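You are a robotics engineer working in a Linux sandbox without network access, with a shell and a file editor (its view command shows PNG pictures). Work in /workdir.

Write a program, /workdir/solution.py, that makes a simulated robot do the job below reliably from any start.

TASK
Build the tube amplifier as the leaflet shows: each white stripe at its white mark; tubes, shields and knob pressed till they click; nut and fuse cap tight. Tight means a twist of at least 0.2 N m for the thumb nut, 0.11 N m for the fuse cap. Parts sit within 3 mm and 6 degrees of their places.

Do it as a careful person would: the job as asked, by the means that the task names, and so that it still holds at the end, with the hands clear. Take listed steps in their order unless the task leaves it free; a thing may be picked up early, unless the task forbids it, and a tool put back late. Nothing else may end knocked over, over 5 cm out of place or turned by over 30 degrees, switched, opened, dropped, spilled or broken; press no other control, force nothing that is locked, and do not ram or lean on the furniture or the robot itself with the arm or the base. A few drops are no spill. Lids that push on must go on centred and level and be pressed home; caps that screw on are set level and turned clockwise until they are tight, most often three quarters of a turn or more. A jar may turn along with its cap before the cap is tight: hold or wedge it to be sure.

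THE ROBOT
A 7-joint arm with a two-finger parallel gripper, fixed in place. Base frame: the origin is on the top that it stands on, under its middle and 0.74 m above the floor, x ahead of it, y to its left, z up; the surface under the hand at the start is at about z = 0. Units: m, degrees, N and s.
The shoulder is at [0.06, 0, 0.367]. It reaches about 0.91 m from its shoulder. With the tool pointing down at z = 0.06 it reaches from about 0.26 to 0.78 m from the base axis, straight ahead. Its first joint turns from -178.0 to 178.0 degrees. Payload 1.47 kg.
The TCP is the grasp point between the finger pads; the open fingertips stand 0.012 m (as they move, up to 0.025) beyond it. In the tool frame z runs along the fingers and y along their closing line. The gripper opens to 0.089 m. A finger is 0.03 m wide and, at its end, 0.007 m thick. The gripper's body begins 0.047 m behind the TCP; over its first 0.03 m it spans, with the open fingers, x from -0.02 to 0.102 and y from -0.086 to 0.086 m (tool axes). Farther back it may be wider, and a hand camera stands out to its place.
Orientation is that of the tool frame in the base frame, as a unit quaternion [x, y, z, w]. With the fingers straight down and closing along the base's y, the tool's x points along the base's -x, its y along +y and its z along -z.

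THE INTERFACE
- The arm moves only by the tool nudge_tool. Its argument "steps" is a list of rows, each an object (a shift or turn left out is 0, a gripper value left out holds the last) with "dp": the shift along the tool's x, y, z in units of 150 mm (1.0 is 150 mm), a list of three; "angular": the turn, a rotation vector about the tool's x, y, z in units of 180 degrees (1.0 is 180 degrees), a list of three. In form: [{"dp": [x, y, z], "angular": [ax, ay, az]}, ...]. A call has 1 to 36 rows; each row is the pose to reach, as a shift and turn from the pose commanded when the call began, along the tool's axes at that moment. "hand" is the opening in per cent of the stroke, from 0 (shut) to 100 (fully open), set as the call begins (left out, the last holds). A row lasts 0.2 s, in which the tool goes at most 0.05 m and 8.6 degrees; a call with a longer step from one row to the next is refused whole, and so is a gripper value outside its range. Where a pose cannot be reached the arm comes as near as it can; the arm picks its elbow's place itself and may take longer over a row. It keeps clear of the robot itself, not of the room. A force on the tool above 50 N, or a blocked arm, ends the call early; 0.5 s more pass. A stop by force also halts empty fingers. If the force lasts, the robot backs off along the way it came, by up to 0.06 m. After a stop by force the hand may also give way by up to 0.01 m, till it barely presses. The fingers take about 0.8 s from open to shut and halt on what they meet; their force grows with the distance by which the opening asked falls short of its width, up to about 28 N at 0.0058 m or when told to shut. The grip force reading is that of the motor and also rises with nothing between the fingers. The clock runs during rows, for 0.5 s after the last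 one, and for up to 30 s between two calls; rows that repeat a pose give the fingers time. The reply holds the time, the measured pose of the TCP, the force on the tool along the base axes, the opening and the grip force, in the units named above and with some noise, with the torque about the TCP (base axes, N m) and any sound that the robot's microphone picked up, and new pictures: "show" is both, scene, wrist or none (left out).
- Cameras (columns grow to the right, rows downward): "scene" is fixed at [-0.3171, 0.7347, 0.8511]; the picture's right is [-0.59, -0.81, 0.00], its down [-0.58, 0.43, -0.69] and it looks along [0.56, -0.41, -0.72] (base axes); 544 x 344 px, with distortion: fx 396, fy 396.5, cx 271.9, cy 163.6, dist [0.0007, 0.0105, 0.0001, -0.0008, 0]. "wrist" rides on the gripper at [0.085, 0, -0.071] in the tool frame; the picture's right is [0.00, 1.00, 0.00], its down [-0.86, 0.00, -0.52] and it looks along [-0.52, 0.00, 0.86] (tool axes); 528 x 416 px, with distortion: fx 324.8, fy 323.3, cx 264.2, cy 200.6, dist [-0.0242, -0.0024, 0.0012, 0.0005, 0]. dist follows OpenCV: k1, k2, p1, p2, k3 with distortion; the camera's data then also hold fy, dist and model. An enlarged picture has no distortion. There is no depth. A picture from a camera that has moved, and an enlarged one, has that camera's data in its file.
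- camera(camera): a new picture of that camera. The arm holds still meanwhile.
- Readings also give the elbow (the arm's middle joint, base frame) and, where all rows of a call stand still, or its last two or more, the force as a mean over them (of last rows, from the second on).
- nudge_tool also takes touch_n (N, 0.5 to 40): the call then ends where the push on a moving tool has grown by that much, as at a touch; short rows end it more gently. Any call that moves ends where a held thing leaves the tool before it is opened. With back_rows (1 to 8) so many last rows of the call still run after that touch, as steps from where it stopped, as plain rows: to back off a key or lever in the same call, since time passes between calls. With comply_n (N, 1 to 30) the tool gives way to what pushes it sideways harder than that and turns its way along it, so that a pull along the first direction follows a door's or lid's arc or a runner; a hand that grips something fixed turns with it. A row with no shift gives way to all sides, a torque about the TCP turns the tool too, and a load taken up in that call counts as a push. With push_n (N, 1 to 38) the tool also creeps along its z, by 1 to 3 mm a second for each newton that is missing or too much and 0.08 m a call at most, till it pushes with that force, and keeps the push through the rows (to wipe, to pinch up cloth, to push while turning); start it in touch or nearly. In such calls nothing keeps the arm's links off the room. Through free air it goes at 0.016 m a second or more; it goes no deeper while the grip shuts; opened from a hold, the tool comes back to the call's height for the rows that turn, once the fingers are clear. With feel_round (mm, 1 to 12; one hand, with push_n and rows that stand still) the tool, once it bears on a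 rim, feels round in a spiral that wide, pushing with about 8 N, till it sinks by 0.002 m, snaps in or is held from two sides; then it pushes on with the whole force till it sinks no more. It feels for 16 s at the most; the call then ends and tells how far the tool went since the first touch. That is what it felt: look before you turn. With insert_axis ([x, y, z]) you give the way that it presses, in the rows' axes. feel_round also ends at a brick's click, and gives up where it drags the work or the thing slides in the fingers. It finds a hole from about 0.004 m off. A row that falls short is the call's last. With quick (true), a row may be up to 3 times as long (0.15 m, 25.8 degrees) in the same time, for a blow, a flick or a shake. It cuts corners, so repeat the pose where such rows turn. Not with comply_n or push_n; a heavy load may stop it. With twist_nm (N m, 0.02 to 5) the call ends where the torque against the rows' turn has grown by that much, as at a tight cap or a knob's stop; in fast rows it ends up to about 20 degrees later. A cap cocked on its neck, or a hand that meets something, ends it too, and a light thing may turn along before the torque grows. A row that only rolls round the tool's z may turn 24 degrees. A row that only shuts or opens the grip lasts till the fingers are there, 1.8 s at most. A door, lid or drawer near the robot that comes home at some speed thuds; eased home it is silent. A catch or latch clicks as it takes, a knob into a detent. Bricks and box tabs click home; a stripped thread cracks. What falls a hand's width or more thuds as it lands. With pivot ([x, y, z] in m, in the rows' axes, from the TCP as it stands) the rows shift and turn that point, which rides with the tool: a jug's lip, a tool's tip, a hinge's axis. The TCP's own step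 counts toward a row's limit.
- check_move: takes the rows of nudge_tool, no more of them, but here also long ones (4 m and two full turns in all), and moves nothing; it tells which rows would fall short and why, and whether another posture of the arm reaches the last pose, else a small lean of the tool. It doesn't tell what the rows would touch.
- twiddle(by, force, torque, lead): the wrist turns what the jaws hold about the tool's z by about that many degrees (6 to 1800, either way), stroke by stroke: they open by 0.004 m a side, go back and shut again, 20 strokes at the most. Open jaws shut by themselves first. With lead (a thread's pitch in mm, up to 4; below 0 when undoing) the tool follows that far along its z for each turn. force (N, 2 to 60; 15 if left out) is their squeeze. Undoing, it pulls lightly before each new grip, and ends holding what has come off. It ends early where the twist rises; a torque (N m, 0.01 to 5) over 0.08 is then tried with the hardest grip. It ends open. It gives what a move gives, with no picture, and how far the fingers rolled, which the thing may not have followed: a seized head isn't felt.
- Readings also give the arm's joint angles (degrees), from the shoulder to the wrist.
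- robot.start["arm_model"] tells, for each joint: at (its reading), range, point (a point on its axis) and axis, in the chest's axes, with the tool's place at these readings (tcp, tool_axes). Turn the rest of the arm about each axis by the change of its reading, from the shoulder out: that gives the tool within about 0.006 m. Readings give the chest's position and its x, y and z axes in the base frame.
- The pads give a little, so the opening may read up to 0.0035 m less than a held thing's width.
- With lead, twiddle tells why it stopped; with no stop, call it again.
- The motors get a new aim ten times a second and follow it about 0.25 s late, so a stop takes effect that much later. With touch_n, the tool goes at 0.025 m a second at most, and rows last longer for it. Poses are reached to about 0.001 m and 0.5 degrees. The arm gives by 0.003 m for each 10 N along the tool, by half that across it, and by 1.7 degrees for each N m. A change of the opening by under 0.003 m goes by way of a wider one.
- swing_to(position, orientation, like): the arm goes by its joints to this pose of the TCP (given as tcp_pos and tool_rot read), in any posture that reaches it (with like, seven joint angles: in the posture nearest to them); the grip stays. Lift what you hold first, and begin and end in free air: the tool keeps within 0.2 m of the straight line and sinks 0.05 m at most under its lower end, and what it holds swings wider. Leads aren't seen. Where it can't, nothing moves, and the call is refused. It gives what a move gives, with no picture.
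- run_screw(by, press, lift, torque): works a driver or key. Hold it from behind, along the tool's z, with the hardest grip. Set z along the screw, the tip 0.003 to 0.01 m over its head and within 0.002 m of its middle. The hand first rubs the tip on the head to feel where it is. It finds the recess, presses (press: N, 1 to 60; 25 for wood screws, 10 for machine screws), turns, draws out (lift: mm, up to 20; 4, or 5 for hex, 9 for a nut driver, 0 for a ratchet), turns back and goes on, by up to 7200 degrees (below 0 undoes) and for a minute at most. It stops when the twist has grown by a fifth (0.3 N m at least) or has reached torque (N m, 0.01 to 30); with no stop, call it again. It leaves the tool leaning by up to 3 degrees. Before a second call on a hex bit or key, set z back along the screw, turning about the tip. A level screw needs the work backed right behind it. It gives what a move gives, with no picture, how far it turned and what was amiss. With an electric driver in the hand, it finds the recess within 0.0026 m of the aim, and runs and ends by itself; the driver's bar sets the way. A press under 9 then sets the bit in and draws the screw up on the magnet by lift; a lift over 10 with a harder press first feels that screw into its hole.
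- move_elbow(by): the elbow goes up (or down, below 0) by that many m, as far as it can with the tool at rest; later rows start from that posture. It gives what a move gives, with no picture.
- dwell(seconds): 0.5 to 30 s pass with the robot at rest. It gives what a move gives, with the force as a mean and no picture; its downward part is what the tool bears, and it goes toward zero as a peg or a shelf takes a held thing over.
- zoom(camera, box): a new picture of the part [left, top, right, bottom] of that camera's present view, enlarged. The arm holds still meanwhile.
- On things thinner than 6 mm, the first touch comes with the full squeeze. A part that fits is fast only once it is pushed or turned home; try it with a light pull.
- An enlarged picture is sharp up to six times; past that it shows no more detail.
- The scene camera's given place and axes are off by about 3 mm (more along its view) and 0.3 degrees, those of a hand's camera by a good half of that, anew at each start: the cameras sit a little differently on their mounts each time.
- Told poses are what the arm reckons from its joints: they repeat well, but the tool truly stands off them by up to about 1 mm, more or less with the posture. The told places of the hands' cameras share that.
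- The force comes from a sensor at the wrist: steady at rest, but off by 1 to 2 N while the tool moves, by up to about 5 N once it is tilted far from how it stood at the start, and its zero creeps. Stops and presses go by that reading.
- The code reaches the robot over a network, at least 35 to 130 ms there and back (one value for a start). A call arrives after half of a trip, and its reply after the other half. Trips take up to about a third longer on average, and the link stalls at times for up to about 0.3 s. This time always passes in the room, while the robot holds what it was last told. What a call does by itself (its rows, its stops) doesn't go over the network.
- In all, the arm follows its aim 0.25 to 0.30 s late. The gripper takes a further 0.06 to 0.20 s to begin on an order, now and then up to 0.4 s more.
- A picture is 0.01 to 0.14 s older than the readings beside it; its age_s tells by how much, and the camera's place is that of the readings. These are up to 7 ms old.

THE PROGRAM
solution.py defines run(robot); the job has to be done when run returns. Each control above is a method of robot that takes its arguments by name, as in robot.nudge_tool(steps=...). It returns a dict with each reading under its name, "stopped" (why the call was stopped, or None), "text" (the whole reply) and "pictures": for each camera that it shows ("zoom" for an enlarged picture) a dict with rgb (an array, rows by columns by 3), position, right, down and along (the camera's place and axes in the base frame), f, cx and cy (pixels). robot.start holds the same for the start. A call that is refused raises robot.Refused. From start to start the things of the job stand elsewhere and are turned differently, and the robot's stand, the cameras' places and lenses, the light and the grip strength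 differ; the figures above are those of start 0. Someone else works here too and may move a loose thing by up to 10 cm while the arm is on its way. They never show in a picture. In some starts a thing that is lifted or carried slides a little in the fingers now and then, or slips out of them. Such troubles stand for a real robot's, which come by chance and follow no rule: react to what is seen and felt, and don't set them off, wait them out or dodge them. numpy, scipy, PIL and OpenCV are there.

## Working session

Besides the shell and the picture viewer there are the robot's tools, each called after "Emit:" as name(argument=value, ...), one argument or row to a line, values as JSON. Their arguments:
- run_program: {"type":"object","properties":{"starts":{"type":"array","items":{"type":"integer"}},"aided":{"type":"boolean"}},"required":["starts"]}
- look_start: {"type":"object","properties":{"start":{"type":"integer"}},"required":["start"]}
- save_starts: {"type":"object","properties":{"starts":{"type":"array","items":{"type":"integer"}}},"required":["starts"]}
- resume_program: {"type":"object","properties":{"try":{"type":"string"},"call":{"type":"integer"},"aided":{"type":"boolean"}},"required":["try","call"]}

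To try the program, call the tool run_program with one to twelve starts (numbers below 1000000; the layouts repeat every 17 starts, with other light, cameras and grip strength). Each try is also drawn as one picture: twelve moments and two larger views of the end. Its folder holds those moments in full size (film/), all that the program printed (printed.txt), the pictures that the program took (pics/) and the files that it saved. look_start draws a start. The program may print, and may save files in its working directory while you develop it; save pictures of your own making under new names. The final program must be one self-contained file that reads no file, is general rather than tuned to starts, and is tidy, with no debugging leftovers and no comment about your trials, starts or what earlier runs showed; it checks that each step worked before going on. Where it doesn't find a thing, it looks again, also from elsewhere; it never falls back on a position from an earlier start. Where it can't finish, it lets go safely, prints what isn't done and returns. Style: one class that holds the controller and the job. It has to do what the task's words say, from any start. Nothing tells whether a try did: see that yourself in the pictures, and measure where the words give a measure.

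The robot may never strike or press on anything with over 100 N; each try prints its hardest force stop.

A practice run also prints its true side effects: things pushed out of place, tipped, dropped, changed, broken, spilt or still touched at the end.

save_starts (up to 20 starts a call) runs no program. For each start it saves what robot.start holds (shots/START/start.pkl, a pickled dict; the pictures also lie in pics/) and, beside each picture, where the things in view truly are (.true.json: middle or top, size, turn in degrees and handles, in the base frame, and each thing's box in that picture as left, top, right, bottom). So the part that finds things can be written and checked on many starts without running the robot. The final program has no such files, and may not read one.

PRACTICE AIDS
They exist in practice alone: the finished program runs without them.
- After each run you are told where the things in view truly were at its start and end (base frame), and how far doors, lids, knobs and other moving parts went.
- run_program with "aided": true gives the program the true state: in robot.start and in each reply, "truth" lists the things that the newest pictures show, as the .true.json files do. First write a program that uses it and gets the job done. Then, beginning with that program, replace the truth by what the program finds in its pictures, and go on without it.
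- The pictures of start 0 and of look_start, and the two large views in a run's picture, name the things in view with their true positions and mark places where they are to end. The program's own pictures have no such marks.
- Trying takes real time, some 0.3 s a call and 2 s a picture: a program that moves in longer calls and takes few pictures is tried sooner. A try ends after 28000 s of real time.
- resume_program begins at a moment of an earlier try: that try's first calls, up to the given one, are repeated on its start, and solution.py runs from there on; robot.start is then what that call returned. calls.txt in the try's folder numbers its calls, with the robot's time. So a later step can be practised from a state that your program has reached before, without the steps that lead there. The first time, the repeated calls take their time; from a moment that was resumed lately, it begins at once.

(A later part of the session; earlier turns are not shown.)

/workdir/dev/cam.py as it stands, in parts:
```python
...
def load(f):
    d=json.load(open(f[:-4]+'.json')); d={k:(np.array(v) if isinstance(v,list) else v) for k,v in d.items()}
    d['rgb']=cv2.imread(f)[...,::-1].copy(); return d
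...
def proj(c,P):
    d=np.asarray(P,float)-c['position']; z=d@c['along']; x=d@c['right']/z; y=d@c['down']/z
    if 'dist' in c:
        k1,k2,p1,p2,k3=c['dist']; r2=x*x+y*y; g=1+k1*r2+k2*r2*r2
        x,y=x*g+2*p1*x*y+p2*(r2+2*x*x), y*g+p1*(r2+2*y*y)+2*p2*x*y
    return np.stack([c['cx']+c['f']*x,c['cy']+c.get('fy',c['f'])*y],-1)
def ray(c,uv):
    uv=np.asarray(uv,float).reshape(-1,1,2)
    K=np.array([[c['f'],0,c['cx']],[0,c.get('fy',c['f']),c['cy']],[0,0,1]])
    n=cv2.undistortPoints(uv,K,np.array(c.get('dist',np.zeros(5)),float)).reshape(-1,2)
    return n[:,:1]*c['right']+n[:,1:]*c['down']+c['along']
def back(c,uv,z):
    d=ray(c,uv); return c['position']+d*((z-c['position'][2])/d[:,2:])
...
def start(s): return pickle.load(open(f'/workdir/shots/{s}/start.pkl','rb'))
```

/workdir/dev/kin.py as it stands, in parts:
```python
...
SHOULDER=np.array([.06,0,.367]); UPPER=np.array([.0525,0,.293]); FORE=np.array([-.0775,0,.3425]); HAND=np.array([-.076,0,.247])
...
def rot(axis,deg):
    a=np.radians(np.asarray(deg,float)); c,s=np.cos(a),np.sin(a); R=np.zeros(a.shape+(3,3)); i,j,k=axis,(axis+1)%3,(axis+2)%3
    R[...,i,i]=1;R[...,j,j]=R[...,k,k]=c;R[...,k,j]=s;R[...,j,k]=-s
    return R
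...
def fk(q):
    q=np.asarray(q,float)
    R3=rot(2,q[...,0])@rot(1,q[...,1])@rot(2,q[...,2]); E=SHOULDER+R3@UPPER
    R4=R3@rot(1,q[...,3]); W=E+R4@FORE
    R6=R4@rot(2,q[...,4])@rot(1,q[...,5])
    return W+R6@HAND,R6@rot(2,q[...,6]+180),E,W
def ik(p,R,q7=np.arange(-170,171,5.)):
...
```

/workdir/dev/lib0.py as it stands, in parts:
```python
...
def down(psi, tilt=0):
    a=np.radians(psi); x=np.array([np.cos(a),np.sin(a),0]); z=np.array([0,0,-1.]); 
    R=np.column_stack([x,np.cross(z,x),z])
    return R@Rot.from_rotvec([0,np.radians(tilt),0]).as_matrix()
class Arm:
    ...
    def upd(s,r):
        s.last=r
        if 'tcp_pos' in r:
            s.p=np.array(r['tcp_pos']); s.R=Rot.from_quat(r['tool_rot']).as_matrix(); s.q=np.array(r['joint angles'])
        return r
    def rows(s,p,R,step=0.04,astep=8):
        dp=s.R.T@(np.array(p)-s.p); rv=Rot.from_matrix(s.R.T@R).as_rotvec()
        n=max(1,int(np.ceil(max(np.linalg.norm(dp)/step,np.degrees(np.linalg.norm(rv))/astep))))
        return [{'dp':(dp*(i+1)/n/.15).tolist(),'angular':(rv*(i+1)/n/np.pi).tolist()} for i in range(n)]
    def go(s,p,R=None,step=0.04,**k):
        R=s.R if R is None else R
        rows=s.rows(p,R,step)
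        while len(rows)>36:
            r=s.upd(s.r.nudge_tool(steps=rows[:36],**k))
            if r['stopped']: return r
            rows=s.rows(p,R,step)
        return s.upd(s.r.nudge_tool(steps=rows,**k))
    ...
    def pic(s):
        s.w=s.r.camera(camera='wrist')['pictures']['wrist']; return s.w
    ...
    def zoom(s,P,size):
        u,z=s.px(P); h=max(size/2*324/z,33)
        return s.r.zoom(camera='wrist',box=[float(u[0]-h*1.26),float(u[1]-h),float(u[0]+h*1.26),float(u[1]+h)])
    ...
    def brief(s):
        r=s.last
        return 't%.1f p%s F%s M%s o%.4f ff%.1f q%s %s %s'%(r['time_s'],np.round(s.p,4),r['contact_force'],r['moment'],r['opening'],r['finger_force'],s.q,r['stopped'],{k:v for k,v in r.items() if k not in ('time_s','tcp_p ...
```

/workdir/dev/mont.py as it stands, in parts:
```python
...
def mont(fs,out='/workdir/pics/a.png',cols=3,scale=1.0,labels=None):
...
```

```bash
cd /workdir; cat runs/006*/printed.txt | cut -c1-220
```

```text
 [ 0.45 -0.    0.25] [ -0.  -9.   0. 140.   0.  49.   0.] -> [ -2.  -9.   2. 140.   0.  49.  -0.] None 3.8
 [0.45 0.   0.25] [ 48. -13. -47. 140. -13.  50.  10.] -> [ 50. -14. -49. 140. -14.  50.  11.] None 1.8
 [0.45 0.   0.25] [ 85. -50. -76. 136. -52.  71.  40.] -> [ 84. -46. -76. 137. -49.  68.  38.] None 1.4
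 [ 0.45 -0.    0.25] [ -0.  -9.   0. 140.   0.  49. -90.] -> [  1.  -9.  -1. 140.  -0.  49. -90.] None 3.4
home [ 0.45 -0.    0.25] [ -0.  -9.   0. 140.   0.  49. -90.] -> [  1.  -9.  -1. 140.  -0.  49. -89.] None 0.8
none [0.31, 0, 0.2] 90 90
none [0.26, 0, 0.2] 90 90
none [0.23, 0, 0.2] 90 90
none [0.23, 0, 0.14] 90 90
none [0.21, 0, 0.14] 90 90
none [0.198, 0, 0.14] 90 90
     would fall short: row 7 (row 7: joint 2, 4 at its end (1 is at the shoulder); short by 0.032 m and 0.0 degrees; no clear posture reaches the last pose from here; it does with the tool turned by [0.0, 15.0, 0.0] degr
     [  45.4 -115.6  -84.8  181.4  -84.2  115.4  -43.3] None [ 0.03  -0.     0.012]
     would fall short: row 1, 2, 3 (row 1: joint 2, 4 at its end (1 is at the shoulder); short by 0.029 m and 0.0 degrees; no clear posture reaches the last pose from here; it does with the tool turned by [0.0, 30.0, 0.0
     [  45.8 -115.4  -84.8  180.9  -83.8  115.4  -43.2] None [ 0.03  -0.001  0.082]
     [ 70.6 -95.3 -69.2 163.8 -70.9 100.9 -34.9]
home [ 0.45 -0.    0.25] [ -0.  -9.   0. 140.   0.  49. -90.] -> [  1.  -9.  -1. 140.  -0.  49. -90.] None 2.5
  psi90 [ 0.31 -0.    0.2 ] [ -91.  -17.   80.  143. -155.  -43.   60.] -> [ -92.  -18.   80.  143. -154.  -43.   59.] None 4.5
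  psi90 [ 0.26 -0.    0.2 ] [ -63.  -19.   52.  153. -157.  -42.   60.] -> [ -63.  -19.   52.  152. -157.  -42.   60.] None 1.4
  psi90 [ 0.23 -0.    0.2 ] [ -50.  -23.   39.  158. -159.  -42.   60.] -> [ -51.  -23.   40.  158. -158.  -42.   60.] None 1.0
  psi90 [ 0.23 -0.    0.14] [ -69.  -11.   60.  161. -158.  -27.   60.] -> [ -69.  -12.   60.  160. -158.  -27.   60.] None 1.3
  psi90 [ 0.21 -0.    0.14] [ -55.  -13.   45.  164. -159.  -27.   60.] -> [ -56.  -14.   46.  164. -158.  -27.   59.] None 1.1
  psi90 [ 0.198 -0.     0.14 ] [ -49.  -15.   38.  167. -159.  -27.   60.] refused
     would fall short: row 1 (row 1: the arm would meet the robot's body; short by 0.006 m and 0.0 degrees; no clear posture reaches the last pose from here; it does with the tool turned by [0.0, 15.0, 0.0] degrees about
     [ -55.5  -14.1   44.4  165.4 -157.3  -26.8   57.6] None [ 0.007  0.001 -0.001]
     would fall short: row 1, 2 (row 1: the arm would meet the robot's body; short by 0.035 m and 0.0 degrees; no clear posture reaches the last pose from here; it does with the tool turned by [0.0, 30.0, 0.0] degrees ab
     [ -55.5  -14.1   44.5  165.4 -157.3  -26.8   57.6] None [0.007 0.001 0.069]
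     [ -67.5   -6.6   63.1  143.4 -170.5  -40.2   78.3]
home [ 0.45 -0.    0.25] [ -0.  -9.   0. 140.   0.  49. -90.] -> [ -0.  -9.   0. 140.  -0.  49. -90.] None 5.3
  psi90 [ 0.31 -0.    0.2 ] [-103.  -55.   76.  149. -120.  -67.   20.] -> [-102.  -52.   76.  149. -122.  -65.   22.] None 4.2
  psi90 [ 0.26 -0.    0.2 ] [ -92.  -51.   66.  159. -126.  -62.   20.] -> [ -92.  -50.   66.  158. -127.  -61.   20.] None 1.0
  psi90 [ 0.23 -0.    0.2 ] [ -86.  -50.   59.  164. -131.  -60.   20.] refused
  psi90 [ 0.23 -0.    0.14] [ -90.  -33.   70.  166. -126.  -40.   20.] refused
  psi90 [ 0.21 -0.    0.14] [ -85.  -33.   63.  170. -129.  -38.   20.] refused
  psi90 [ 0.198 -0.     0.14 ] [ -81.  -33.   59.  172. -130.  -38.   20.] refused
     would fall short: row 3 (row 3: the arm would meet the robot's body; short by 0.006 m and 0.0 degrees; no clear posture reaches the last pose from here; it does with the tool turned by [0.0, 15.0, 0.0] degrees about
     [ -52.9  -16.1   41.2  166.1 -157.   -28.1   56.6] None [ 0.004 -0.     0.004]
     would fall short: row 1, 2 (row 1: the arm would meet the robot's body; short by 0.02 m and 0.0 degrees; no clear posture reaches the last pose from here; it does with the tool turned by [0.0, 30.0, 0.0] degrees abo
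     [ -53.5  -15.5   41.9  166.  -157.1  -27.5   56.8] stopped in row 2: the arm was blocked (arm near the robot's body); the commanded pose is now the measured one [ 0.005 -0.     0.072]
     [ -66.2   -6.2   62.3  143.4 -171.2  -39.9   79.1]
home [ 0.45 -0.    0.25] [ -0.  -9.   0. 140.   0.  49. -90.] -> [ -4.  -9.   4. 140.   1.  48. -90.] None 4.5
  psi0 [ 0.31 -0.    0.2 ] [ -91.  -17.   80.  143. -155.  -43.  150.] -> [ -92.  -21.   79.  144. -150.  -44.  144.] None 5.4
  psi0 [ 0.26 -0.    0.2 ] [ -63.  -19.   52.  153. -157.  -42.  150.] -> [ -65.  -20.   54.  153. -156.  -42.  148.] None 1.3
  psi0 [ 0.23 -0.    0.2 ] [ -50.  -23.   39.  158. -159.  -42.  150.] -> [ -52.  -24.   40.  158. -158.  -42.  148.] None 1.1
  psi0 [ 0.23 -0.    0.14] [ -69.  -11.   60.  161. -158.  -27.  150.] -> [ -73.  -12.   63.  160. -156.  -28.  148.] None 1.2
  psi0 [ 0.21 -0.    0.14] [ -55.  -13.   45.  164. -159.  -27.  150.] -> [ -58.  -14.   48.  164. -157.  -27.  148.] None 1.1
  psi0 [ 0.198 -0.     0.14 ] [ -49.  -15.   38.  167. -159.  -27.  150.] refused
     every row is in reach
     [ -51.4  -15.3   40.2  166.8 -158.   -26.7  147.8] None [ 0. -0. -0.]
     would fall short: row 1, 2 (row 1: the arm would meet the robot's body; short by 0.007 m and 0.0 degrees; another posture of the arm reaches the last pose)
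     [ -51.6  -15.2   40.5  166.8 -157.9  -26.6  147.8] stopped in row 1: the arm was blocked (arm near the robot's body); the commanded pose is now the measured one [ 0.   -0.    0.07]
     [ -87.4  -20.    75.2  145.3 -151.7  -43.9  145.4]
home [ 0.45 -0.    0.25] [ -0.  -9.   0. 140.   0.  49. -90.] -> [ -1.  -9.   1. 140.   0.  49. -90.] None 5.6
  psi0 [ 0.31 -0.    0.2 ] [-107.  -75.   75.  152. -111.  -84.  100.] -> [-106.  -70.   75.  151. -112.  -80.  102.] None 4.6
  psi0 [ 0.26 -0.    0.2 ] [ -99.  -65.   68.  161. -119.  -74.  100.] -> [ -97.  -62.   68.  160. -120.  -71.  102.] None 1.0
  psi0 [ 0.23 -0.    0.2 ] [ -93.  -63.   62.  166. -124.  -70.  100.] refused
  psi0 [ 0.23 -0.    0.14] [ -95.  -44.   73.  168. -117.  -49.  100.] refused
  psi0 [ 0.21 -0.    0.14] [ -90.  -43.   67.  172. -120.  -46.  100.] refused
  psi0 [ 0.198 -0.     0.14 ] [ -88.  -42.   64.  174. -122.  -45.  100.] refused
     every row is in reach
     [ -50.6  -15.4   39.2  166.9 -158.2  -26.8  148.1] None [-0.001 -0.001  0.   ]
     would fall short: row 1, 2 (row 1: the arm would meet the robot's body; short by 0.007 m and 0.0 degrees; another posture of the arm reaches the last pose)
     [ -51.5  -14.7   40.1  166.9 -158.2  -26.1  148. ] stopped in row 2: the arm was blocked (arm near the robot's body); the commanded pose is now the measured one [-0.    -0.001  0.068]
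     [ -87.   -19.6   74.9  145.2 -152.1  -43.6  146.1]
```

```bash
cd /workdir; cat > dev/e3.py <<'EOF'
def run(robot):
    a=Arm(robot)
    np.set_printoptions(precision=3,suppress=True,linewidth=150)
    def sw(q,tag=''):
        p,R,_,_=fk(q)
        try:
            a.upd(robot.swing_to(position=p.tolist(),orientation=Rot.from_matrix(R).as_quat().tolist(),like=list(map(float,q)))); print(tag,p,np.round(q),'->',a.q.round(),a.last['stopped']); return True
        except robot.Refused as e: print(tag,p,np.round(q),'refused'); return False
    def pick(P,psi,q7):
        q=ik(np.array(P),down(psi),np.array([float(q7)])); 
        return q[np.argmin(np.abs(q[:,2])+np.abs(q[:,1]))]
    def cm(P,R,step=.005):
        t=robot.check_move(steps=a.rows(P,R,step))['text']; 
        import re
        m=re.search(r'row (\d+): ([^;]*)',t); n=len(a.rows(P,R,step))
        return 'ok' if not m else 'z%.3f %s'%(a.p[2]+(P[2]-a.p[2])*int(m.group(1))/n,m.group(2)[-12:])
    a.go([a.p[0],a.p[1],0.34],hand=40)
    ch=[t for t in robot.start['truth'] if 'chassis' in t['name']][0]
    Rc=rot(2,ch['yaw']); C=np.array(ch['centre'])*[1,1,0]; S=C+Rc@[.106,-.0455,.06]
    sw(pick([.19,-.19,.22],-56,165)); a.pic(); a.zoom(S,.08)
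    sw(pick([.25,-.13,.22],0,130)); a.pic(); a.zoom(S,.08)
    # plate edge, far from the column
    for psi in (0,90):
        sw(pick([.18,.2,.2],psi,58-psi))
        for x in (.12,.15,.16,.17,.18,.19,.2,.21,.23):
            a.go([x,.2,.17],down(psi)); print(psi,x,cm(np.array([x,.2,.02]),down(psi)))
    a.go([.25,.2,.25])
    sw(pick([.26,0,.2],0,170))
    for r in (.13,.138,.15,.16,.17,.18):
        a.go([.06+r,0,.16],down(0)); print(r,a.p,a.q,cm(np.array([.06+r,0,.02]),down(0)))
EOF
cat dev/lib0.py dev/kin.py dev/e3.py > solution.py
```

```text
(no output)
```

Emit:
run_program(
  starts=[3],
  aided=true,
)

```text
start 3: the program ran to its end; ended at 41 s after 59 calls; force stops 0; side effects: none; picture: runs/007_start3/film.png
truly, at the start (base frame, m): amplifier chassis middle [0.259, -0.105, 0.06], turned -142.0 degrees; transformer cover middle [0.13, -0.333, 0.029], turned -139.0 degrees; tall vacuum tube middle [0.64, -0.049, 0.017], turned -151.0 degrees; tall vacuum tube middle [0.409, 0.087, 0.056], turned -177.0 degrees; short vacuum tube middle [0.516, -0.038, 0.037], turned 109.0 degrees; short vacuum tube middle [0.558, 0.217, 0.037], turned 7.0 degrees; tube shield middle [0.296, 0.184, 0.039], turned 37.0 degrees; tube shield middle [0.465, 0.253, 0.039], turned -88.0 degrees; thumb nut middle [0.406, -0.16, 0.007], turned -6.0 degrees; fuse cap middle [0.227, -0.398, 0.013], turned 28.0 degrees; amplifier knob middle [0.078, -0.385, 0.009], turned 118.0 degrees; leaflet middle [0.483, -0.302, 0.133], turned -137.0 degrees; fuse block middle [0.098, -0.255, 0.007], turned -136.0 degrees
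truly, at the end (base frame, m): amplifier chassis middle [0.259, -0.105, 0.06], turned -142.0 degrees; fuse middle [0.098, -0.255, 0.016], turned -136.0 degrees; tall vacuum tube middle [0.64, -0.049, 0.017], turned -151.0 degrees; tall vacuum tube middle [0.409, 0.087, 0.056], turned -177.0 degrees; short vacuum tube middle [0.516, -0.038, 0.037], turned 109.0 degrees; short vacuum tube middle [0.558, 0.217, 0.037], turned 7.0 degrees; tube shield middle [0.296, 0.184, 0.039], turned 37.0 degrees; tube shield middle [0.465, 0.253, 0.039], turned -88.0 degrees; thumb nut middle [0.406, -0.16, 0.007], turned -6.0 degrees; fuse cap middle [0.227, -0.398, 0.013], turned 28.0 degrees; tube holder middle [0.455, 0.068, 0.009], turned -157.0 degrees; fuse block middle [0.098, -0.255, 0.007], turned -136.0 degrees; leaflet middle [0.483, -0.302, 0.133], turned -137.0 degrees
 [ 0.19 -0.19  0.22] [-109.  -11.   48.  144. -168.  -44.  165.] -> [-110.  -12.   48.  145. -167.  -44.  165.] None
 [ 0.25 -0.13  0.22] [ -89.  -11.   48.  144. -168.  -44.  130.] -> [ -90.  -12.   49.  145. -167.  -44.  130.] None
 [0.18 0.2  0.2 ] [ 58. -39.   2. 173.   1.  46.  58.] -> [ 59. -39.   1. 173.   0.  46.  59.] None
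0 0.12 z0.125 robot's body
0 0.15 z0.125 robot's body
0 0.16 z0.039 robot's body
0 0.17 z0.020 robot's body
0 0.18 ok
0 0.19 ok
0 0.2 ok
0 0.21 ok
0 0.23 ok
 [0.18 0.2  0.2 ] [ 58. -39.   2. 173.   1.  46. -32.] -> [ 57. -39.   2. 173.   2.  46. -32.] None
90 0.12 z0.125 robot's body
90 0.15 z0.122 robot's body
90 0.16 z0.122 robot's body
90 0.17 z0.115 robot's body
90 0.18 z0.074 robot's body
90 0.19 z0.065 robot's body
90 0.2 z0.059 robot's body
90 0.21 ok
90 0.23 ok
 [ 0.26 -0.    0.2 ] [ -29.  -11.   25.  151. -172.  -39.  170.] -> [ -33.  -12.   28.  151. -171.  -39.  168.] None
0.13 [0.189 0.001 0.16 ] [ -43.3  -21.8   31.8  167.9 -159.   -32.7  148.7] z0.100 robot's body
0.138 [ 0.199 -0.     0.16 ] [ -44.7  -19.5   33.9  165.8 -159.8  -32.2  150.3] z0.105 robot's body
0.15 [0.21  0.    0.161] [ -49.6  -18.3   39.   163.8 -158.7  -32.5  149.7] z0.107 he shoulder)
0.16 [0.22 0.   0.16] [ -51.5  -15.8   42.1  161.8 -159.9  -31.8  152.2] z0.120 robot's body
0.17 [ 0.23  -0.001  0.16 ] [ -56.4  -15.    45.9  160.3 -158.5  -31.6  150.1] z0.050 he shoulder)
0.18 [0.24  0.001 0.16 ] [ -59.6  -12.4   51.5  157.6 -161.4  -31.7  155.3] z0.049 he shoulder)
```

```bash
cd /workdir; G=0.6 python3 dev/mont.py 007 1-12 2
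```

```text
(no output)
```

View /workdir/pics/a.png

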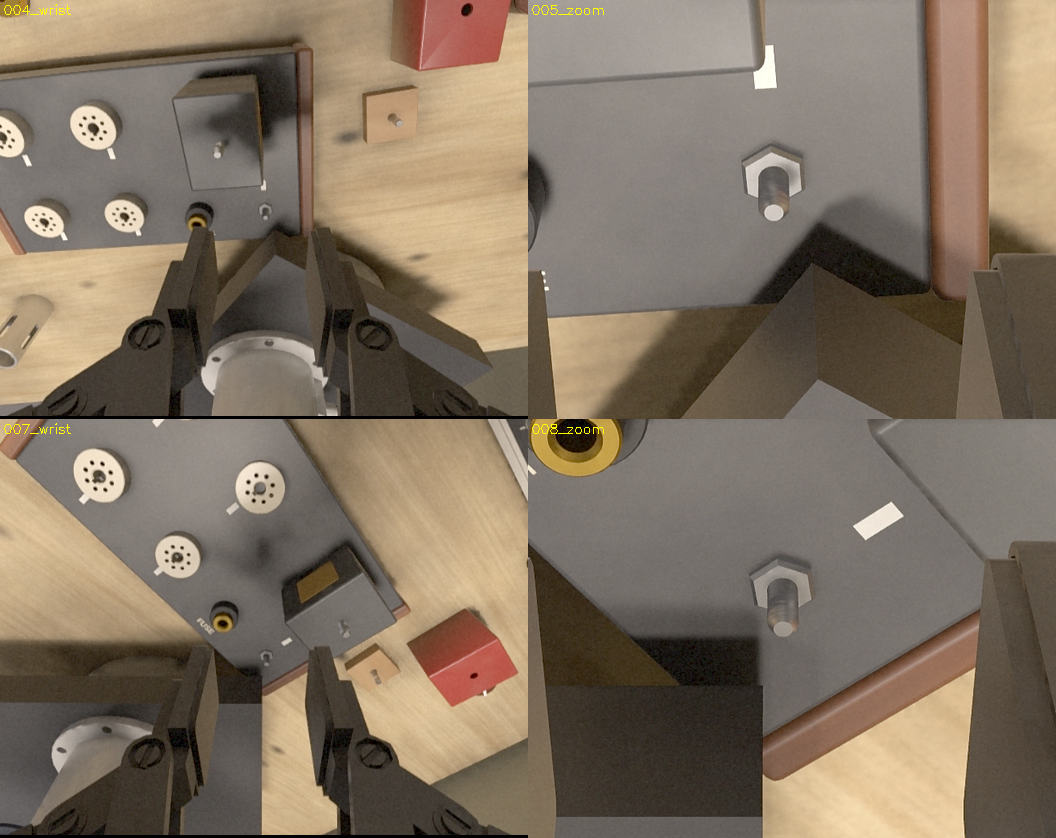

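```bash
cd /workdir; cat >> dev/cam.py <<'EOF'
def tri(obs):
    A=np.zeros((3,3));b=np.zeros(3)
    for c,u in obs:
        d=ray(c,u)[0]; d/=np.linalg.norm(d); M=np.eye(3)-np.outer(d,d); A+=M; b+=M@c['position']
    return np.linalg.solve(A,b)
EOF
python3 -c "
import sys; sys.path.insert(0,'dev')
from cam import *
a,b=pic(7,5),pic(7,8)
print(tri([(a,(813-528,263)),(b,(762-528,686-419))]),tri([(a,(818-528,380)),(b,(762-528,816-419))]),tri([(a,(774-528,212)),(b,(783-528,628-419))]))
w=pic(7,4); print(back(w,[(490,350),(493,370)],.068),back(w,[(493,370)],.1))
"; grep -n "0.17 \[\|0.15 \[" runs/007*/printed.txt
```

```text
[ 0.13979318 -0.12769867  0.06443186] [ 0.13997693 -0.12772417  0.09849341] [ 0.15150914 -0.13169032  0.06140168]
[[-0.15809257 -0.12611649  0.068     ]
 [-0.19564978 -0.1034366   0.068     ]] [[-0.13308211 -0.12593066  0.1       ]]
26:0.15 [0.21  0.    0.161] [ -49.6  -18.3   39.   163.8 -158.7  -32.5  149.7] z0.107 he shoulder)
28:0.17 [ 0.23  -0.001  0.16 ] [ -56.4  -15.    45.9  160.3 -158.5  -31.6  150.1] z0.050 he shoulder)
```

```bash
cd /workdir; cat >> dev/kin.py <<'EOF'
def best_q(P,R,now=None):
    q=ik(np.array(P),R); 
    cost=np.abs(q[:,2])+np.abs(q[:,1])*.5+5*np.maximum(q[:,3]-163,0)+3*np.maximum(np.abs(q[:,[4,6]])-160,0).sum(1)+np.abs(q[:,4])*.3
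    return q[np.argsort(cost)]
def swing(a,P,R):
    for q in best_q(P,R)[:6]:
        try:
            return a.upd(a.r.swing_to(position=list(map(float,P)),orientation=Rot.from_matrix(R).as_quat().tolist(),like=q.tolist()))
        except a.r.Refused as e: print('refused',q.round())
    raise RuntimeError('no swing')
def hand(a,pc,n=5,**k):
    return a.upd(a.r.nudge_tool(steps=[{}]*n,hand=pc,**k))
EOF
cat > dev/e3.py <<'EOF'
def run(robot):
    a=Arm(robot)
    np.set_printoptions(precision=4,suppress=True,linewidth=150)
    a.go([a.p[0],a.p[1],0.34],hand=80)
    ch=[t for t in robot.start['truth'] if 'chassis' in t['name']][0]
    Rc=rot(2,ch['yaw']); C=np.array(ch['centre'])*[1,1,0]; T=C+Rc@[.084,.036,.1]
    R=down(ch['yaw']+90)
    swing(a,T+[0,0,.12],R); a.go(T,R,step=.02); print(a.brief())
    hand(a,0,show='wrist'); print(a.brief())
    for i in range(4):
        a.go(a.p+np.array([.007,-.007,0]),R,step=.003); print(a.brief())
    hand(a,80,show='wrist'); print(a.brief())
    a.go(a.p+[0,0,.12],show='both')
EOF
cat dev/lib0.py dev/kin.py dev/e3.py > solution.py
```

```text
(no output)
```

Emit:
run_program(
  starts=[3],
  aided=true,
)

```text
start 3: the program ran to its end; ended at 18 s after 10 calls; force stops 1, the hardest at 50 N; side effects: none; picture: runs/008_start3/film.png
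truly, at the start (base frame, m): amplifier chassis middle [0.259, -0.105, 0.06], turned -142.0 degrees; transformer cover middle [0.13, -0.333, 0.029], turned -139.0 degrees; tall vacuum tube middle [0.64, -0.049, 0.017], turned -151.0 degrees; tall vacuum tube middle [0.409, 0.087, 0.056], turned -177.0 degrees; short vacuum tube middle [0.516, -0.038, 0.037], turned 109.0 degrees; short vacuum tube middle [0.558, 0.217, 0.037], turned 7.0 degrees; tube shield middle [0.296, 0.184, 0.039], turned 37.0 degrees; tube shield middle [0.465, 0.253, 0.039], turned -88.0 degrees; thumb nut middle [0.406, -0.16, 0.007], turned -6.0 degrees; fuse cap middle [0.227, -0.398, 0.013], turned 28.0 degrees; amplifier knob middle [0.078, -0.385, 0.009], turned 118.0 degrees; leaflet middle [0.483, -0.302, 0.133], turned -137.0 degrees; fuse block middle [0.098, -0.255, 0.007], turned -136.0 degrees
truly, at the end (base frame, m): amplifier chassis middle [0.263, -0.111, 0.06], turned -140.0 degrees; transformer cover middle [0.13, -0.333, 0.029], turned -139.0 degrees; fuse middle [0.098, -0.255, 0.016], turned -136.0 degrees; tall vacuum tube middle [0.64, -0.049, 0.017], turned -151.0 degrees; tall vacuum tube middle [0.409, 0.087, 0.056], turned -177.0 degrees; short vacuum tube middle [0.516, -0.038, 0.037], turned 109.0 degrees; short vacuum tube middle [0.558, 0.217, 0.037], turned 7.0 degrees; tube shield middle [0.296, 0.184, 0.039], turned 37.0 degrees; tube shield middle [0.465, 0.253, 0.039], turned -88.0 degrees; thumb nut middle [0.406, -0.16, 0.007], turned -6.0 degrees; fuse cap middle [0.227, -0.398, 0.013], turned 28.0 degrees; amplifier knob middle [0.078, -0.385, 0.009], turned 118.0 degrees; fuse block middle [0.098, -0.255, 0.007], turned -136.0 degrees; leaflet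 middle [0.483, -0.302, 0.133], turned -137.0 degrees; tube holder middle [0.455, 0.068, 0.009], turned -157.0 degrees
t6.0 p[ 0.2142 -0.1848  0.1002] F[-0.3, 0.2, 0.2] M[-0.02, -0.04, 0.01] o0.0709 ff0.1 q[-53.2  -7.4   3.8 174.5   2.3  13.3   0.7] None {"joints allow a turn about the tool's z of": [190.0, -190.0]}
t8.0 p[ 0.2167 -0.1835  0.1016] F[6.0, 8.0, 5.9] M[-0.15, 0.11, 0.17] o0.0490 ff27.9 q[-52.5  -7.8   3.8 174.7   3.   13.1   0.1] None {'mean force': [5.77, 5.5, 2.99], "joints allow a turn about the tool's z of": [190.0, -190.0]}
t9.4 p[ 0.2171 -0.184   0.1013] F[-6.3, 14.9, 13.7] M[0.3, 0.0, 0.41] o0.0490 ff27.9 q[-52.7  -7.2   3.9 173.6   2.9  14.8   0.1] None {"joints allow a turn about the tool's z of": [180.0, -190.0]}
t10.8 p[ 0.2204 -0.1879  0.0989] F[-12.0, 17.6, 10.4] M[0.33, 0.35, 0.52] o0.0493 ff28.1 q[-53.6  -5.5   4.6 172.7   0.8  13.9   1.8] None {"joints allow a turn about the tool's z of": [180.0, -190.0]}
t12.5 p[ 0.2278 -0.1968  0.0973] F[-0.5, -1.3, 0.4] M[-0.06, 0.39, 0.37] o0.0493 ff27.5 q[-53.8  -3.5   4.5 171.5  -0.4  11.9   1.4] stopped in row 4: the force on the tool passed its limit at 50 N (the readings are from after the stop); the commanded pose is now the measured one {"joints allow a turn about the tool's z of": [180.0, -180.0], 'stops so far': '1, the hardest at 50 N', 'stopped in row 4': 'the force on the tool passed its limit at 50 N (the readings are from after the stop); the commanded pose is now the measured one'}
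t13.9 p[ 0.2282 -0.1974  0.0971] F[-10.7, 7.9, 8.5] M[0.22, 0.2, 1.0] o0.0497 ff28.0 q[-53.7  -2.9   4.4 170.2   0.1  13.8   1.8] None {"joints allow a turn about the tool's z of": [170.0, -180.0], 'stops so far': '1, the hardest at 50 N'}
t16.3 p[ 0.2283 -0.1975  0.0971] F[-0.2, -0.1, 0.2] M[0.02, -0.03, 0.0] o0.0713 ff0.1 q[-53.7  -2.9   4.4 170.2   0.1  13.8   1.7] None {'mean force': [0.03, -0.28, 0.12], "joints allow a turn about the tool's z of": [180.0, -180.0], 'stops so far': '1, the hardest at 50 N'}
```

```bash
cd /workdir; cat > dev/e3.py <<'EOF'
def run(robot):
    a=Arm(robot); sc=robot.start['pictures']['scene']; log=[]
    def z(P,size):
        d=np.array(P)-sc['position']; k=d@sc['along']; u=sc['cx']+sc['f']*(d@sc['right'])/k; v=sc['cy']+sc['f']*(d@sc['down'])/k; h=size/2*sc['f']/k
        r=robot.zoom(camera='scene',box=[float(max(u-h*1.58,0)),float(max(v-h,0)),float(min(u+h*1.58,543)),float(min(v+h,343))])
        log.append((r['pictures']['zoom'],a.q,a.last['opening']))
    b=np.degrees(np.arctan2(sc['position'][1]-.1,sc['position'][0]-.5))
    P=np.array([.5,.1,.1])
    swing(a,P+[0,0,.1],down(b)); a.go(P,down(b,-30)); z(a.p-a.R[:,2]*.07,.22)
    hand(a,35); z(a.p-a.R[:,2]*.07,.22)
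    a.go(P,Rot.from_rotvec(np.radians(30)*down(b)[:,1]*-1).as_matrix()@down(b-90)); z(a.p-a.R[:,2]*.07,.22)
    a.go(P,down(b-90)); z(a.p+[0,0,.13],.36)
    a.go([.3,.0,.05],down(0)); z([.2,0,.25],.42)
    q=np.array([-60,0,0,170,0,10,0.]); p,R,_,_=fk(q); a.go([.3,0,.2]); swing(a,p+[0,0,.1],R); z([.1,0,.3],.42)
    pickle.dump(log,open('armlog.pkl','wb'))
EOF
cat dev/lib0.py dev/kin.py dev/e3.py > solution.py
```

```text
(no output)
```

Emit:
run_program(
  starts=[10],
)

```text
start 10: the program ran to its end; ended at 18 s after 14 calls; force stops 0; side effects: none; picture: runs/009_start10/film.png
truly, at the start (base frame, m): amplifier chassis middle [0.027, -0.238, 0.06], turned 172.0 degrees; transformer cover middle [-0.237, -0.376, 0.029], turned 7.0 degrees; tall vacuum tube middle [0.345, -0.364, 0.056], turned -164.0 degrees; tall vacuum tube middle [0.31, -0.119, 0.017], turned -101.0 degrees; short vacuum tube middle [0.21, -0.328, 0.015], turned 146.0 degrees; short vacuum tube middle [0.459, -0.114, 0.037], turned -85.0 degrees; tube shield middle [0.465, -0.291, 0.039], turned 49.0 degrees; tube shield middle [0.392, -0.485, 0.039], turned -83.0 degrees; thumb nut middle [0.004, -0.407, 0.007], turned 76.0 degrees; fuse cap middle [-0.277, -0.246, 0.013], turned 90.0 degrees; amplifier knob middle [-0.083, -0.407, 0.009], turned -120.0 degrees; tube holder middle [0.309, -0.33, 0.009], turned -179.0 degrees
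truly, at the end (base frame, m): amplifier chassis middle [0.027, -0.238, 0.06], turned 172.0 degrees; transformer cover middle [-0.237, -0.376, 0.029], turned 7.0 degrees; tall vacuum tube middle [0.345, -0.364, 0.056], turned -164.0 degrees; tall vacuum tube middle [0.31, -0.119, 0.017], turned -101.0 degrees; short vacuum tube middle [0.21, -0.328, 0.015], turned 146.0 degrees; short vacuum tube middle [0.459, -0.114, 0.037], turned -85.0 degrees; tube shield middle [0.465, -0.291, 0.039], turned 49.0 degrees; tube shield middle [0.392, -0.485, 0.039], turned -83.0 degrees; thumb nut middle [0.004, -0.407, 0.007], turned 76.0 degrees; fuse cap middle [-0.277, -0.246, 0.013], turned 90.0 degrees; amplifier knob middle [-0.083, -0.407, 0.009], turned -120.0 degrees; tube holder middle [0.309, -0.33, 0.009], turned -179.0 degrees; leaflet middle [0.113, -0.557, 0.133], turned -179.0 degrees
```

```bash
cd /workdir; ls runs/009*; cat > dev/ov.py <<'EOF'
import sys; sys.path.insert(0,'dev')
from cam import *; from kin import *; from mont import mont
log=pickle.load(open(glob.glob('runs/009*/**/armlog.pkl',recursive=True)[0],'rb'))
ims=[]
for k,(c,q,o) in enumerate(log):
    im=(255*(c['rgb']/255.)**.5).astype(np.uint8)
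    p,R,E,W=fk(q)
    if k<3:
        ax=1 if k<2 else 0
        for a in np.arange(-.12,.121,.02):
            for z in np.arange(-.16,.041,.02):
                u=proj(c,p+R[:,ax]*a+R[:,2]*z); cv2.circle(im,tuple(np.round(u).astype(int).tolist()),1 if abs(a)>1e-6 and abs(z)>1e-6 else 2,(0,255,0),-1)
    else:
        for X in (p,E,W,SHOULDER,p-R[:,2]*.247):
            u=proj(c,X); r=c['f']*.05/((X-c['position'])@c['along']); cv2.circle(im,tuple(np.round(u).astype(int).tolist()),int(r),(0,255,0),1)
    ims.append(im[...,::-1])
mont(ims,labels=[str(l[1].round()) for l in log])
EOF
python3 dev/ov.py
```

```text
armlog.pkl
calls.txt
film
film.png
pics
printed.txt
solution.py
```

View /workdir/pics/a.png

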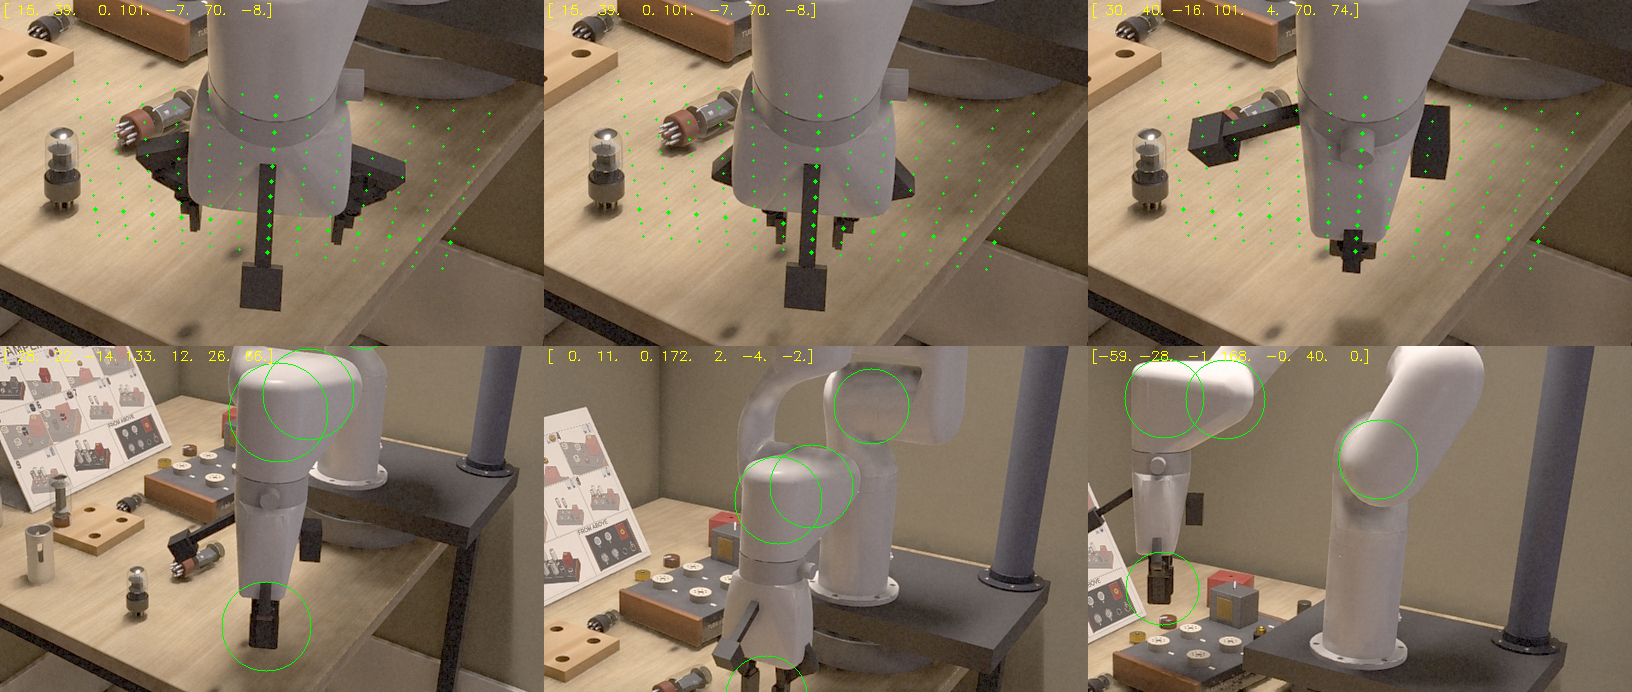

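```bash
cd /workdir; cat > dev/ov2.py <<'EOF'
import sys; sys.path.insert(0,'dev')
from cam import *; from kin import *
np.set_printoptions(precision=3,suppress=True,linewidth=150)
log=pickle.load(open('runs/009_start10/armlog.pkl','rb'))
def on(k,pts,p,R,ax):
    c=log[k][0]; d=ray(c,np.array(pts)-[544*(k%3),346*(k//3)]); n=R[:,ax]
    X=c['position']+d*(((p-c['position'])@n)/(d@n))[:,None]; print(((X-p)@R*1000).round().astype(int).tolist())
p,R,E,W=fk(log[3][1]); on(3,[(178,563),(166,545),(187,528),(301,518),(322,520),(320,561),(301,561),(243,597),(287,599),(238,505),(308,510),(237,375),(356,385),(250,645),(278,645)],p,R,1)
p,R,E,W=fk(log[2][1]); on(2,[(1221,166),(1188,148),(1191,118),(1410,176),(1447,178),(1449,106),(1311,235),(1385,238),(1298,105),(1428,100)],p,R,1)
p,R,E,W=fk(log[0][1]); on(0,[(137,148),(137,163),(175,205),(190,228),(199,230),(189,200),(351,205),(405,165),(405,180),(359,215),(342,243),(363,85),(195,100)],p,R,0)
p,R,E,W=fk(log[1][1]); on(1,[(712,170),(712,180),(762,215),(776,246),(914,180),(914,195),(858,220),(843,248)],p,R,0)
q=log[4][1]; R1=rot(2,q[0]); on(4,[(824,400),(964,400),(960,440),(900,443),(822,540),(890,540)],SHOULDER,R1,0)
p,R,E,W=fk(q); R5=rot(2,q[0])@rot(1,q[1])@rot(2,q[2])@rot(1,q[3])@rot(2,q[4]); on(4,[(738,425),(775,425),(750,460),(858,490),(770,370),(815,365)],W,R5,0)
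q=log[5][1]; R2=rot(2,q[0])@rot(1,q[1]); on(5,[(1338,460),(1483,385),(1440,470),(1410,360),(1380,420)],SHOULDER,R2,1)
"".join([])
EOF
python3 dev/ov2.py
```

```text
[[99, 0, -69], [112, 0, -90], [89, 0, -112], [-30, 0, -133], [-51, 0, -133], [-52, 0, -85], [-33, 0, -83], [27, 0, -34], [-21, 0, -36], [36, 0, -143], [-36, 0, -143], [42, 0, -283], [-73, 0, -278], [17, 0, 27], [-14, 0, 23]]
[[90, 0, -64], [110, 0, -84], [106, 0, -121], [-31, 0, -72], [-54, 0, -74], [-49, 0, -157], [31, 0, 22], [-20, 0, 16], [39, 0, -146], [-36, 0, -162]]
[[0, 86, -88], [0, 87, -69], [0, 64, -16], [0, 54, 15], [0, 48, 17], [0, 54, -25], [0, -52, -38], [0, -81, -95], [0, -83, -76], [0, -58, -26], [0, -50, 16], [0, -48, -179], [0, 48, -149]]
[[0, 67, -63], [0, 67, -50], [0, 35, -8], [0, 25, 36], [0, -61, -73], [0, -63, -54], [0, -30, -13], [0, -22, 29]]
[[0, -66, 1], [0, 116, 21], [0, 118, -28], [0, 43, -42], [0, -54, -194], [0, 43, -174]]
[[0, -101, -60], [0, -50, -67], [0, -84, -19], [0, 60, -6], [0, -58, -131], [0, 0, -142]]
[[42, 0, -24], [-59, 0, 132], [-72, 0, 24], [31, 0, 117], [24, 0, 41]]
```

```bash
cd /workdir; cat >> dev/kin.py <<'EOF'
def tip(w): return .055*np.sqrt(1-((w/2-.009)/.055)**2)-.0299
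class Exp(Arm):
    def say(s,t):
        r=s.last
        print('%-10s t%.0f p%s F%s M%s o%.4f ff%.0f'%(t,r['time_s'],np.round(s.p,4),r['contact_force'],r['moment'],r['opening'],r['finger_force']),{k:v for k,v in r.items() if k not in ('time_s','tcp_pos','tool_rot','contact_force','moment','opening','finger_force','joint angles','elbow','chest position','chest axes','text','pictures','stopped','truth','stops so far','mean force') and 'joints allow' not in k})
    def fine(s,p,R,**k):
        s.go(p,R,**k); s.go(p,R)
    def over(s,P,R,z=.24):
        s.go([s.p[0],s.p[1],max(z,s.p[2])]); swing(s,np.array([P[0],P[1],z]),R)
    def pick(s,xy,psi,w,tipz,extra=.024):
        R=down(psi); P=np.array([xy[0],xy[1],tipz+tip(w)])
        s.over(P,R); s.go(P+[0,0,.07],R,hand=min(100,(w+extra)/.00089)); s.fine(P,R,step=.02); hand(s,0); s.say('grip')
        s.go(P+[0,0,.06],R,step=.02); s.say('lift'); s.zoom(s.p+s.R[:,2]*.03,.09)
    def touch(s,d,n,step=.002,**k):
        s.go(s.p+[0,0,-d],step=step,touch_n=n,**k); s.say('touch%g'%n)
    def release(s,w):
        hand(s,min(100,(w+.012)/.00089)); s.go(s.p+[0,0,.05],step=.02); s.say('off'); s.zoom(s.p+s.R[:,2]*.07,.1)
EOF
cat > dev/e4.py <<'EOF'
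def run(robot):
    np.set_printoptions(precision=4,suppress=True,linewidth=150)
    a=Exp(robot); yaw=-125.2
    def c(x,y,z): return np.array([.344,-.042,0])+rot(2,yaw)@[x,y,z]
    a.go([.3,-.3,.36])
    # cover
    a.pick([.334,-.385],-140,.07,.035)
    R=down(yaw); P=c(.0837,.036,.05+.035+tip(.07))
    a.over(P,R); a.fine(P+[0,0,.073],R); a.pic(); a.touch(.07,4); a.touch(.01,4); a.release(.07)
    # nut
    a.pick([.176,-.192],-60,.027,.003)
    R=down(-30); P=c(.0837,.036,.119+.003+tip(.027))
    a.over(P,R); a.fine(P+[0,0,.01],R); a.zoom(c(.0837,.036,.12),.06); a.touch(.025,4); a.zoom(c(.0837,.036,.12),.06)
    for i in range(3):
        a.upd(robot.twiddle(by=720,force=25,torque=.25,lead=1.5)); a.say('twiddle'); a.zoom(c(.0837,.036,.12),.06)
    a.release(.027)
    # fuse
    a.pick([.142,-.273],-70,.006,.022)
    R=down(-10); P=c(.0477,-.0458,.068+.022+tip(.006))
    a.over(P,R); a.fine(P+[0,0,.006],R); a.zoom(c(.0477,-.0458,.075),.06); a.touch(.03,3); a.zoom(c(.0477,-.0458,.075),.06); a.release(.006)
    # cap
    a.pick([.095,-.354],-60,.026,.01)
    R=down(-10); P=c(.0477,-.0458,.082+.01+tip(.026))
    a.over(P,R); a.fine(P+[0,0,.006],R); a.zoom(c(.0477,-.0458,.075),.06); a.touch(.035,4); a.zoom(c(.0477,-.0458,.075),.06)
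    for i in range(2):
        a.upd(robot.twiddle(by=720,force=25,torque=.15,lead=1.5)); a.say('twiddle'); a.zoom(c(.0477,-.0458,.075),.06)
    a.release(.026)
    # knob
    a.pick([.253,-.237],-67+90-90,.031,.005)
    a.pic()
EOF
cat dev/lib0.py dev/kin.py dev/e4.py > solution.py
```

```text
(no output)
```

Emit:
run_program(
  starts=[12],
)

```text
start 12: the program ran to its end; ended at 343 s after 95 calls; force stops 0; side effects: amp knob is still touched; picture: runs/010_start12/film.png
truly, at the start (base frame, m): amplifier chassis middle [0.344, -0.042, 0.06], turned -125.0 degrees; transformer cover middle [0.334, -0.385, 0.029], turned 40.0 degrees; tall vacuum tube middle [0.669, 0.077, 0.017], turned -44.0 degrees; tall vacuum tube middle [0.31, 0.202, 0.017], turned -2.0 degrees; short vacuum tube middle [0.511, 0.113, 0.042], turned -108.0 degrees; short vacuum tube middle [0.465, 0.277, 0.037], turned -57.0 degrees; tube shield middle [0.501, 0.332, 0.039], turned -113.0 degrees; tube shield middle [0.757, 0.123, 0.039], turned 12.0 degrees; thumb nut middle [0.176, -0.192, 0.007], turned 27.0 degrees; fuse cap middle [0.095, -0.354, 0.013], turned -90.0 degrees; amplifier knob middle [0.253, -0.237, 0.009], turned -67.0 degrees; leaflet middle [0.528, -0.186, 0.133], turned -136.0 degrees; fuse block middle [0.142, -0.273, 0.007], turned -114.0 degrees
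truly, at the end (base frame, m): amplifier chassis middle [0.344, -0.042, 0.06], turned -125.0 degrees; transformer cover middle [0.326, -0.13, 0.079], turned 55.0 degrees; tall vacuum tube middle [0.669, 0.077, 0.017], turned -44.0 degrees; tall vacuum tube middle [0.31, 0.202, 0.017], turned -2.0 degrees; short vacuum tube middle [0.511, 0.113, 0.042], turned -108.0 degrees; short vacuum tube middle [0.465, 0.277, 0.037], turned -57.0 degrees; tube shield middle [0.501, 0.332, 0.039], turned -113.0 degrees; tube shield middle [0.757, 0.123, 0.039], turned 12.0 degrees; thumb nut middle [0.326, -0.13, 0.115], turned 59.0 degrees; fuse cap middle [0.28, -0.053, 0.075], turned -48.0 degrees; amplifier knob middle [0.253, -0.237, 0.069], turned -67.0 degrees; fuse block middle [0.142, -0.273, 0.007], turned -114.0 degrees; leaflet middle [0.539, -0.175, 0.133], turned -136.0 degrees
5.]
grip       t34 p[ 0.1754 -0.1917  0.028 ] F[0.1, -0.1, 0.0] M[0.02, 0.01, 0.0] o0.0272 ff28 {}
lift       t35 p[ 0.1764 -0.1918  0.0885] F[0.1, -0.3, -0.4] M[0.04, 0.0, 0.0] o0.0272 ff28 {}
touch4     t42 p[ 0.3258 -0.131   0.1465] F[0.5, 0.6, 0.2] M[0.04, -0.03, 0.01] o0.0272 ff28 {'stopped in row 8': "the force on the tool changed by as much as was asked; the commanded pose now lies on the row's line, as far along as the tool got"}
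twiddle    t94 p[ 0.3258 -0.1295  0.1453] F[0.0, 0.1, 0.5] M[-0.03, -0.02, -0.01] o0.0412 ff0 {'fingers rolled': 720.0, 'strokes': 6}
twiddle    t146 p[ 0.3253 -0.1295  0.1432] F[-0.2, 0.0, 0.8] M[0.0, -0.05, -0.01] o0.0412 ff0 {'fingers rolled': 720.0, 'strokes': 6}
twiddle    t198 p[ 0.3259 -0.1299  0.1418] F[-0.2, 0.1, 0.7] M[-0.01, -0.06, 0.01] o0.0412 ff0 {'fingers rolled': 720.0, 'strokes': 6}
off        t202 p[ 0.3256 -0.1296  0.1927] F[0.3, 0.2, 0.9] M[-0.03, 0.03, -0.01] o0.0392 ff0 {}
grip       t212 p[ 0.1424 -0.273   0.0464] F[-0.1, -0.2, 0.7] M[0.03, -0.02, -0.01] o0.0060 ff27 {}
lift       t213 p[ 0.1421 -0.2731  0.1072] F[-0.1, 0.2, 0.8] M[-0.04, -0.03, -0.01] o0.0060 ff28 {}
touch3     t220 p[ 0.2793 -0.0539  0.115 ] F[0.0, 0.5, 1.2] M[-0.02, -0.05, -0.01] o0.0060 ff27 {'stopped in row 4': "the force on the tool changed by as much as was asked; the commanded pose now lies on the row's line, as far along as the tool got"}
off        t223 p[ 0.2792 -0.0538  0.1648] F[0.1, 0.5, 0.9] M[-0.07, 0.0, -0.02] o0.0180 ff0 {}
grip       t232 p[ 0.0946 -0.3543  0.0354] F[-0.1, 0.0, 0.9] M[-0.01, -0.04, -0.01] o0.0252 ff28 {}
lift       t233 p[ 0.095  -0.3531  0.095 ] F[-0.1, 0.2, 0.7] M[-0.02, -0.02, -0.01] o0.0252 ff28 {}
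touch4     t242 p[ 0.2791 -0.0534  0.1045] F[0.5, 1.7, -1.1] M[0.01, 0.0, -0.01] o0.0252 ff28 {'stopped in row 11': "the force on the tool changed by as much as was asked; the commanded pose now lies on the row's line, as far along as the tool got"}
twiddle    t293 p[ 0.2802 -0.0538  0.1008] F[0.1, 0.3, 1.1] M[-0.05, -0.01, -0.01] o0.0384 ff0 {'fingers rolled': 720.0, 'strokes': 6}
twiddle    t330 p[ 0.2795 -0.0533  0.0982] F[-0.1, 0.5, 1.0] M[-0.08, -0.02, -0.02] o0.0388 ff0 {'fingers rolled': 358.0, 'strokes': 5}
off        t333 p[ 0.2791 -0.0534  0.1482] F[0.1, 0.0, 0.6] M[-0.02, 0.01, -0.01] o0.0380 ff0 {}
grip       t342 p[ 0.2527 -0.2366  0.03  ] F[0.0, 0.2, 1.1] M[-0.04, 0.0, -0.01] o0.0308 ff28 {}
lift       t343 p[ 0.253  -0.2358  0.09  ] F[0.2, 0.3, 0.8] M[-0.01, 0.01, 0.0] o0.0308 ff28 {}
```

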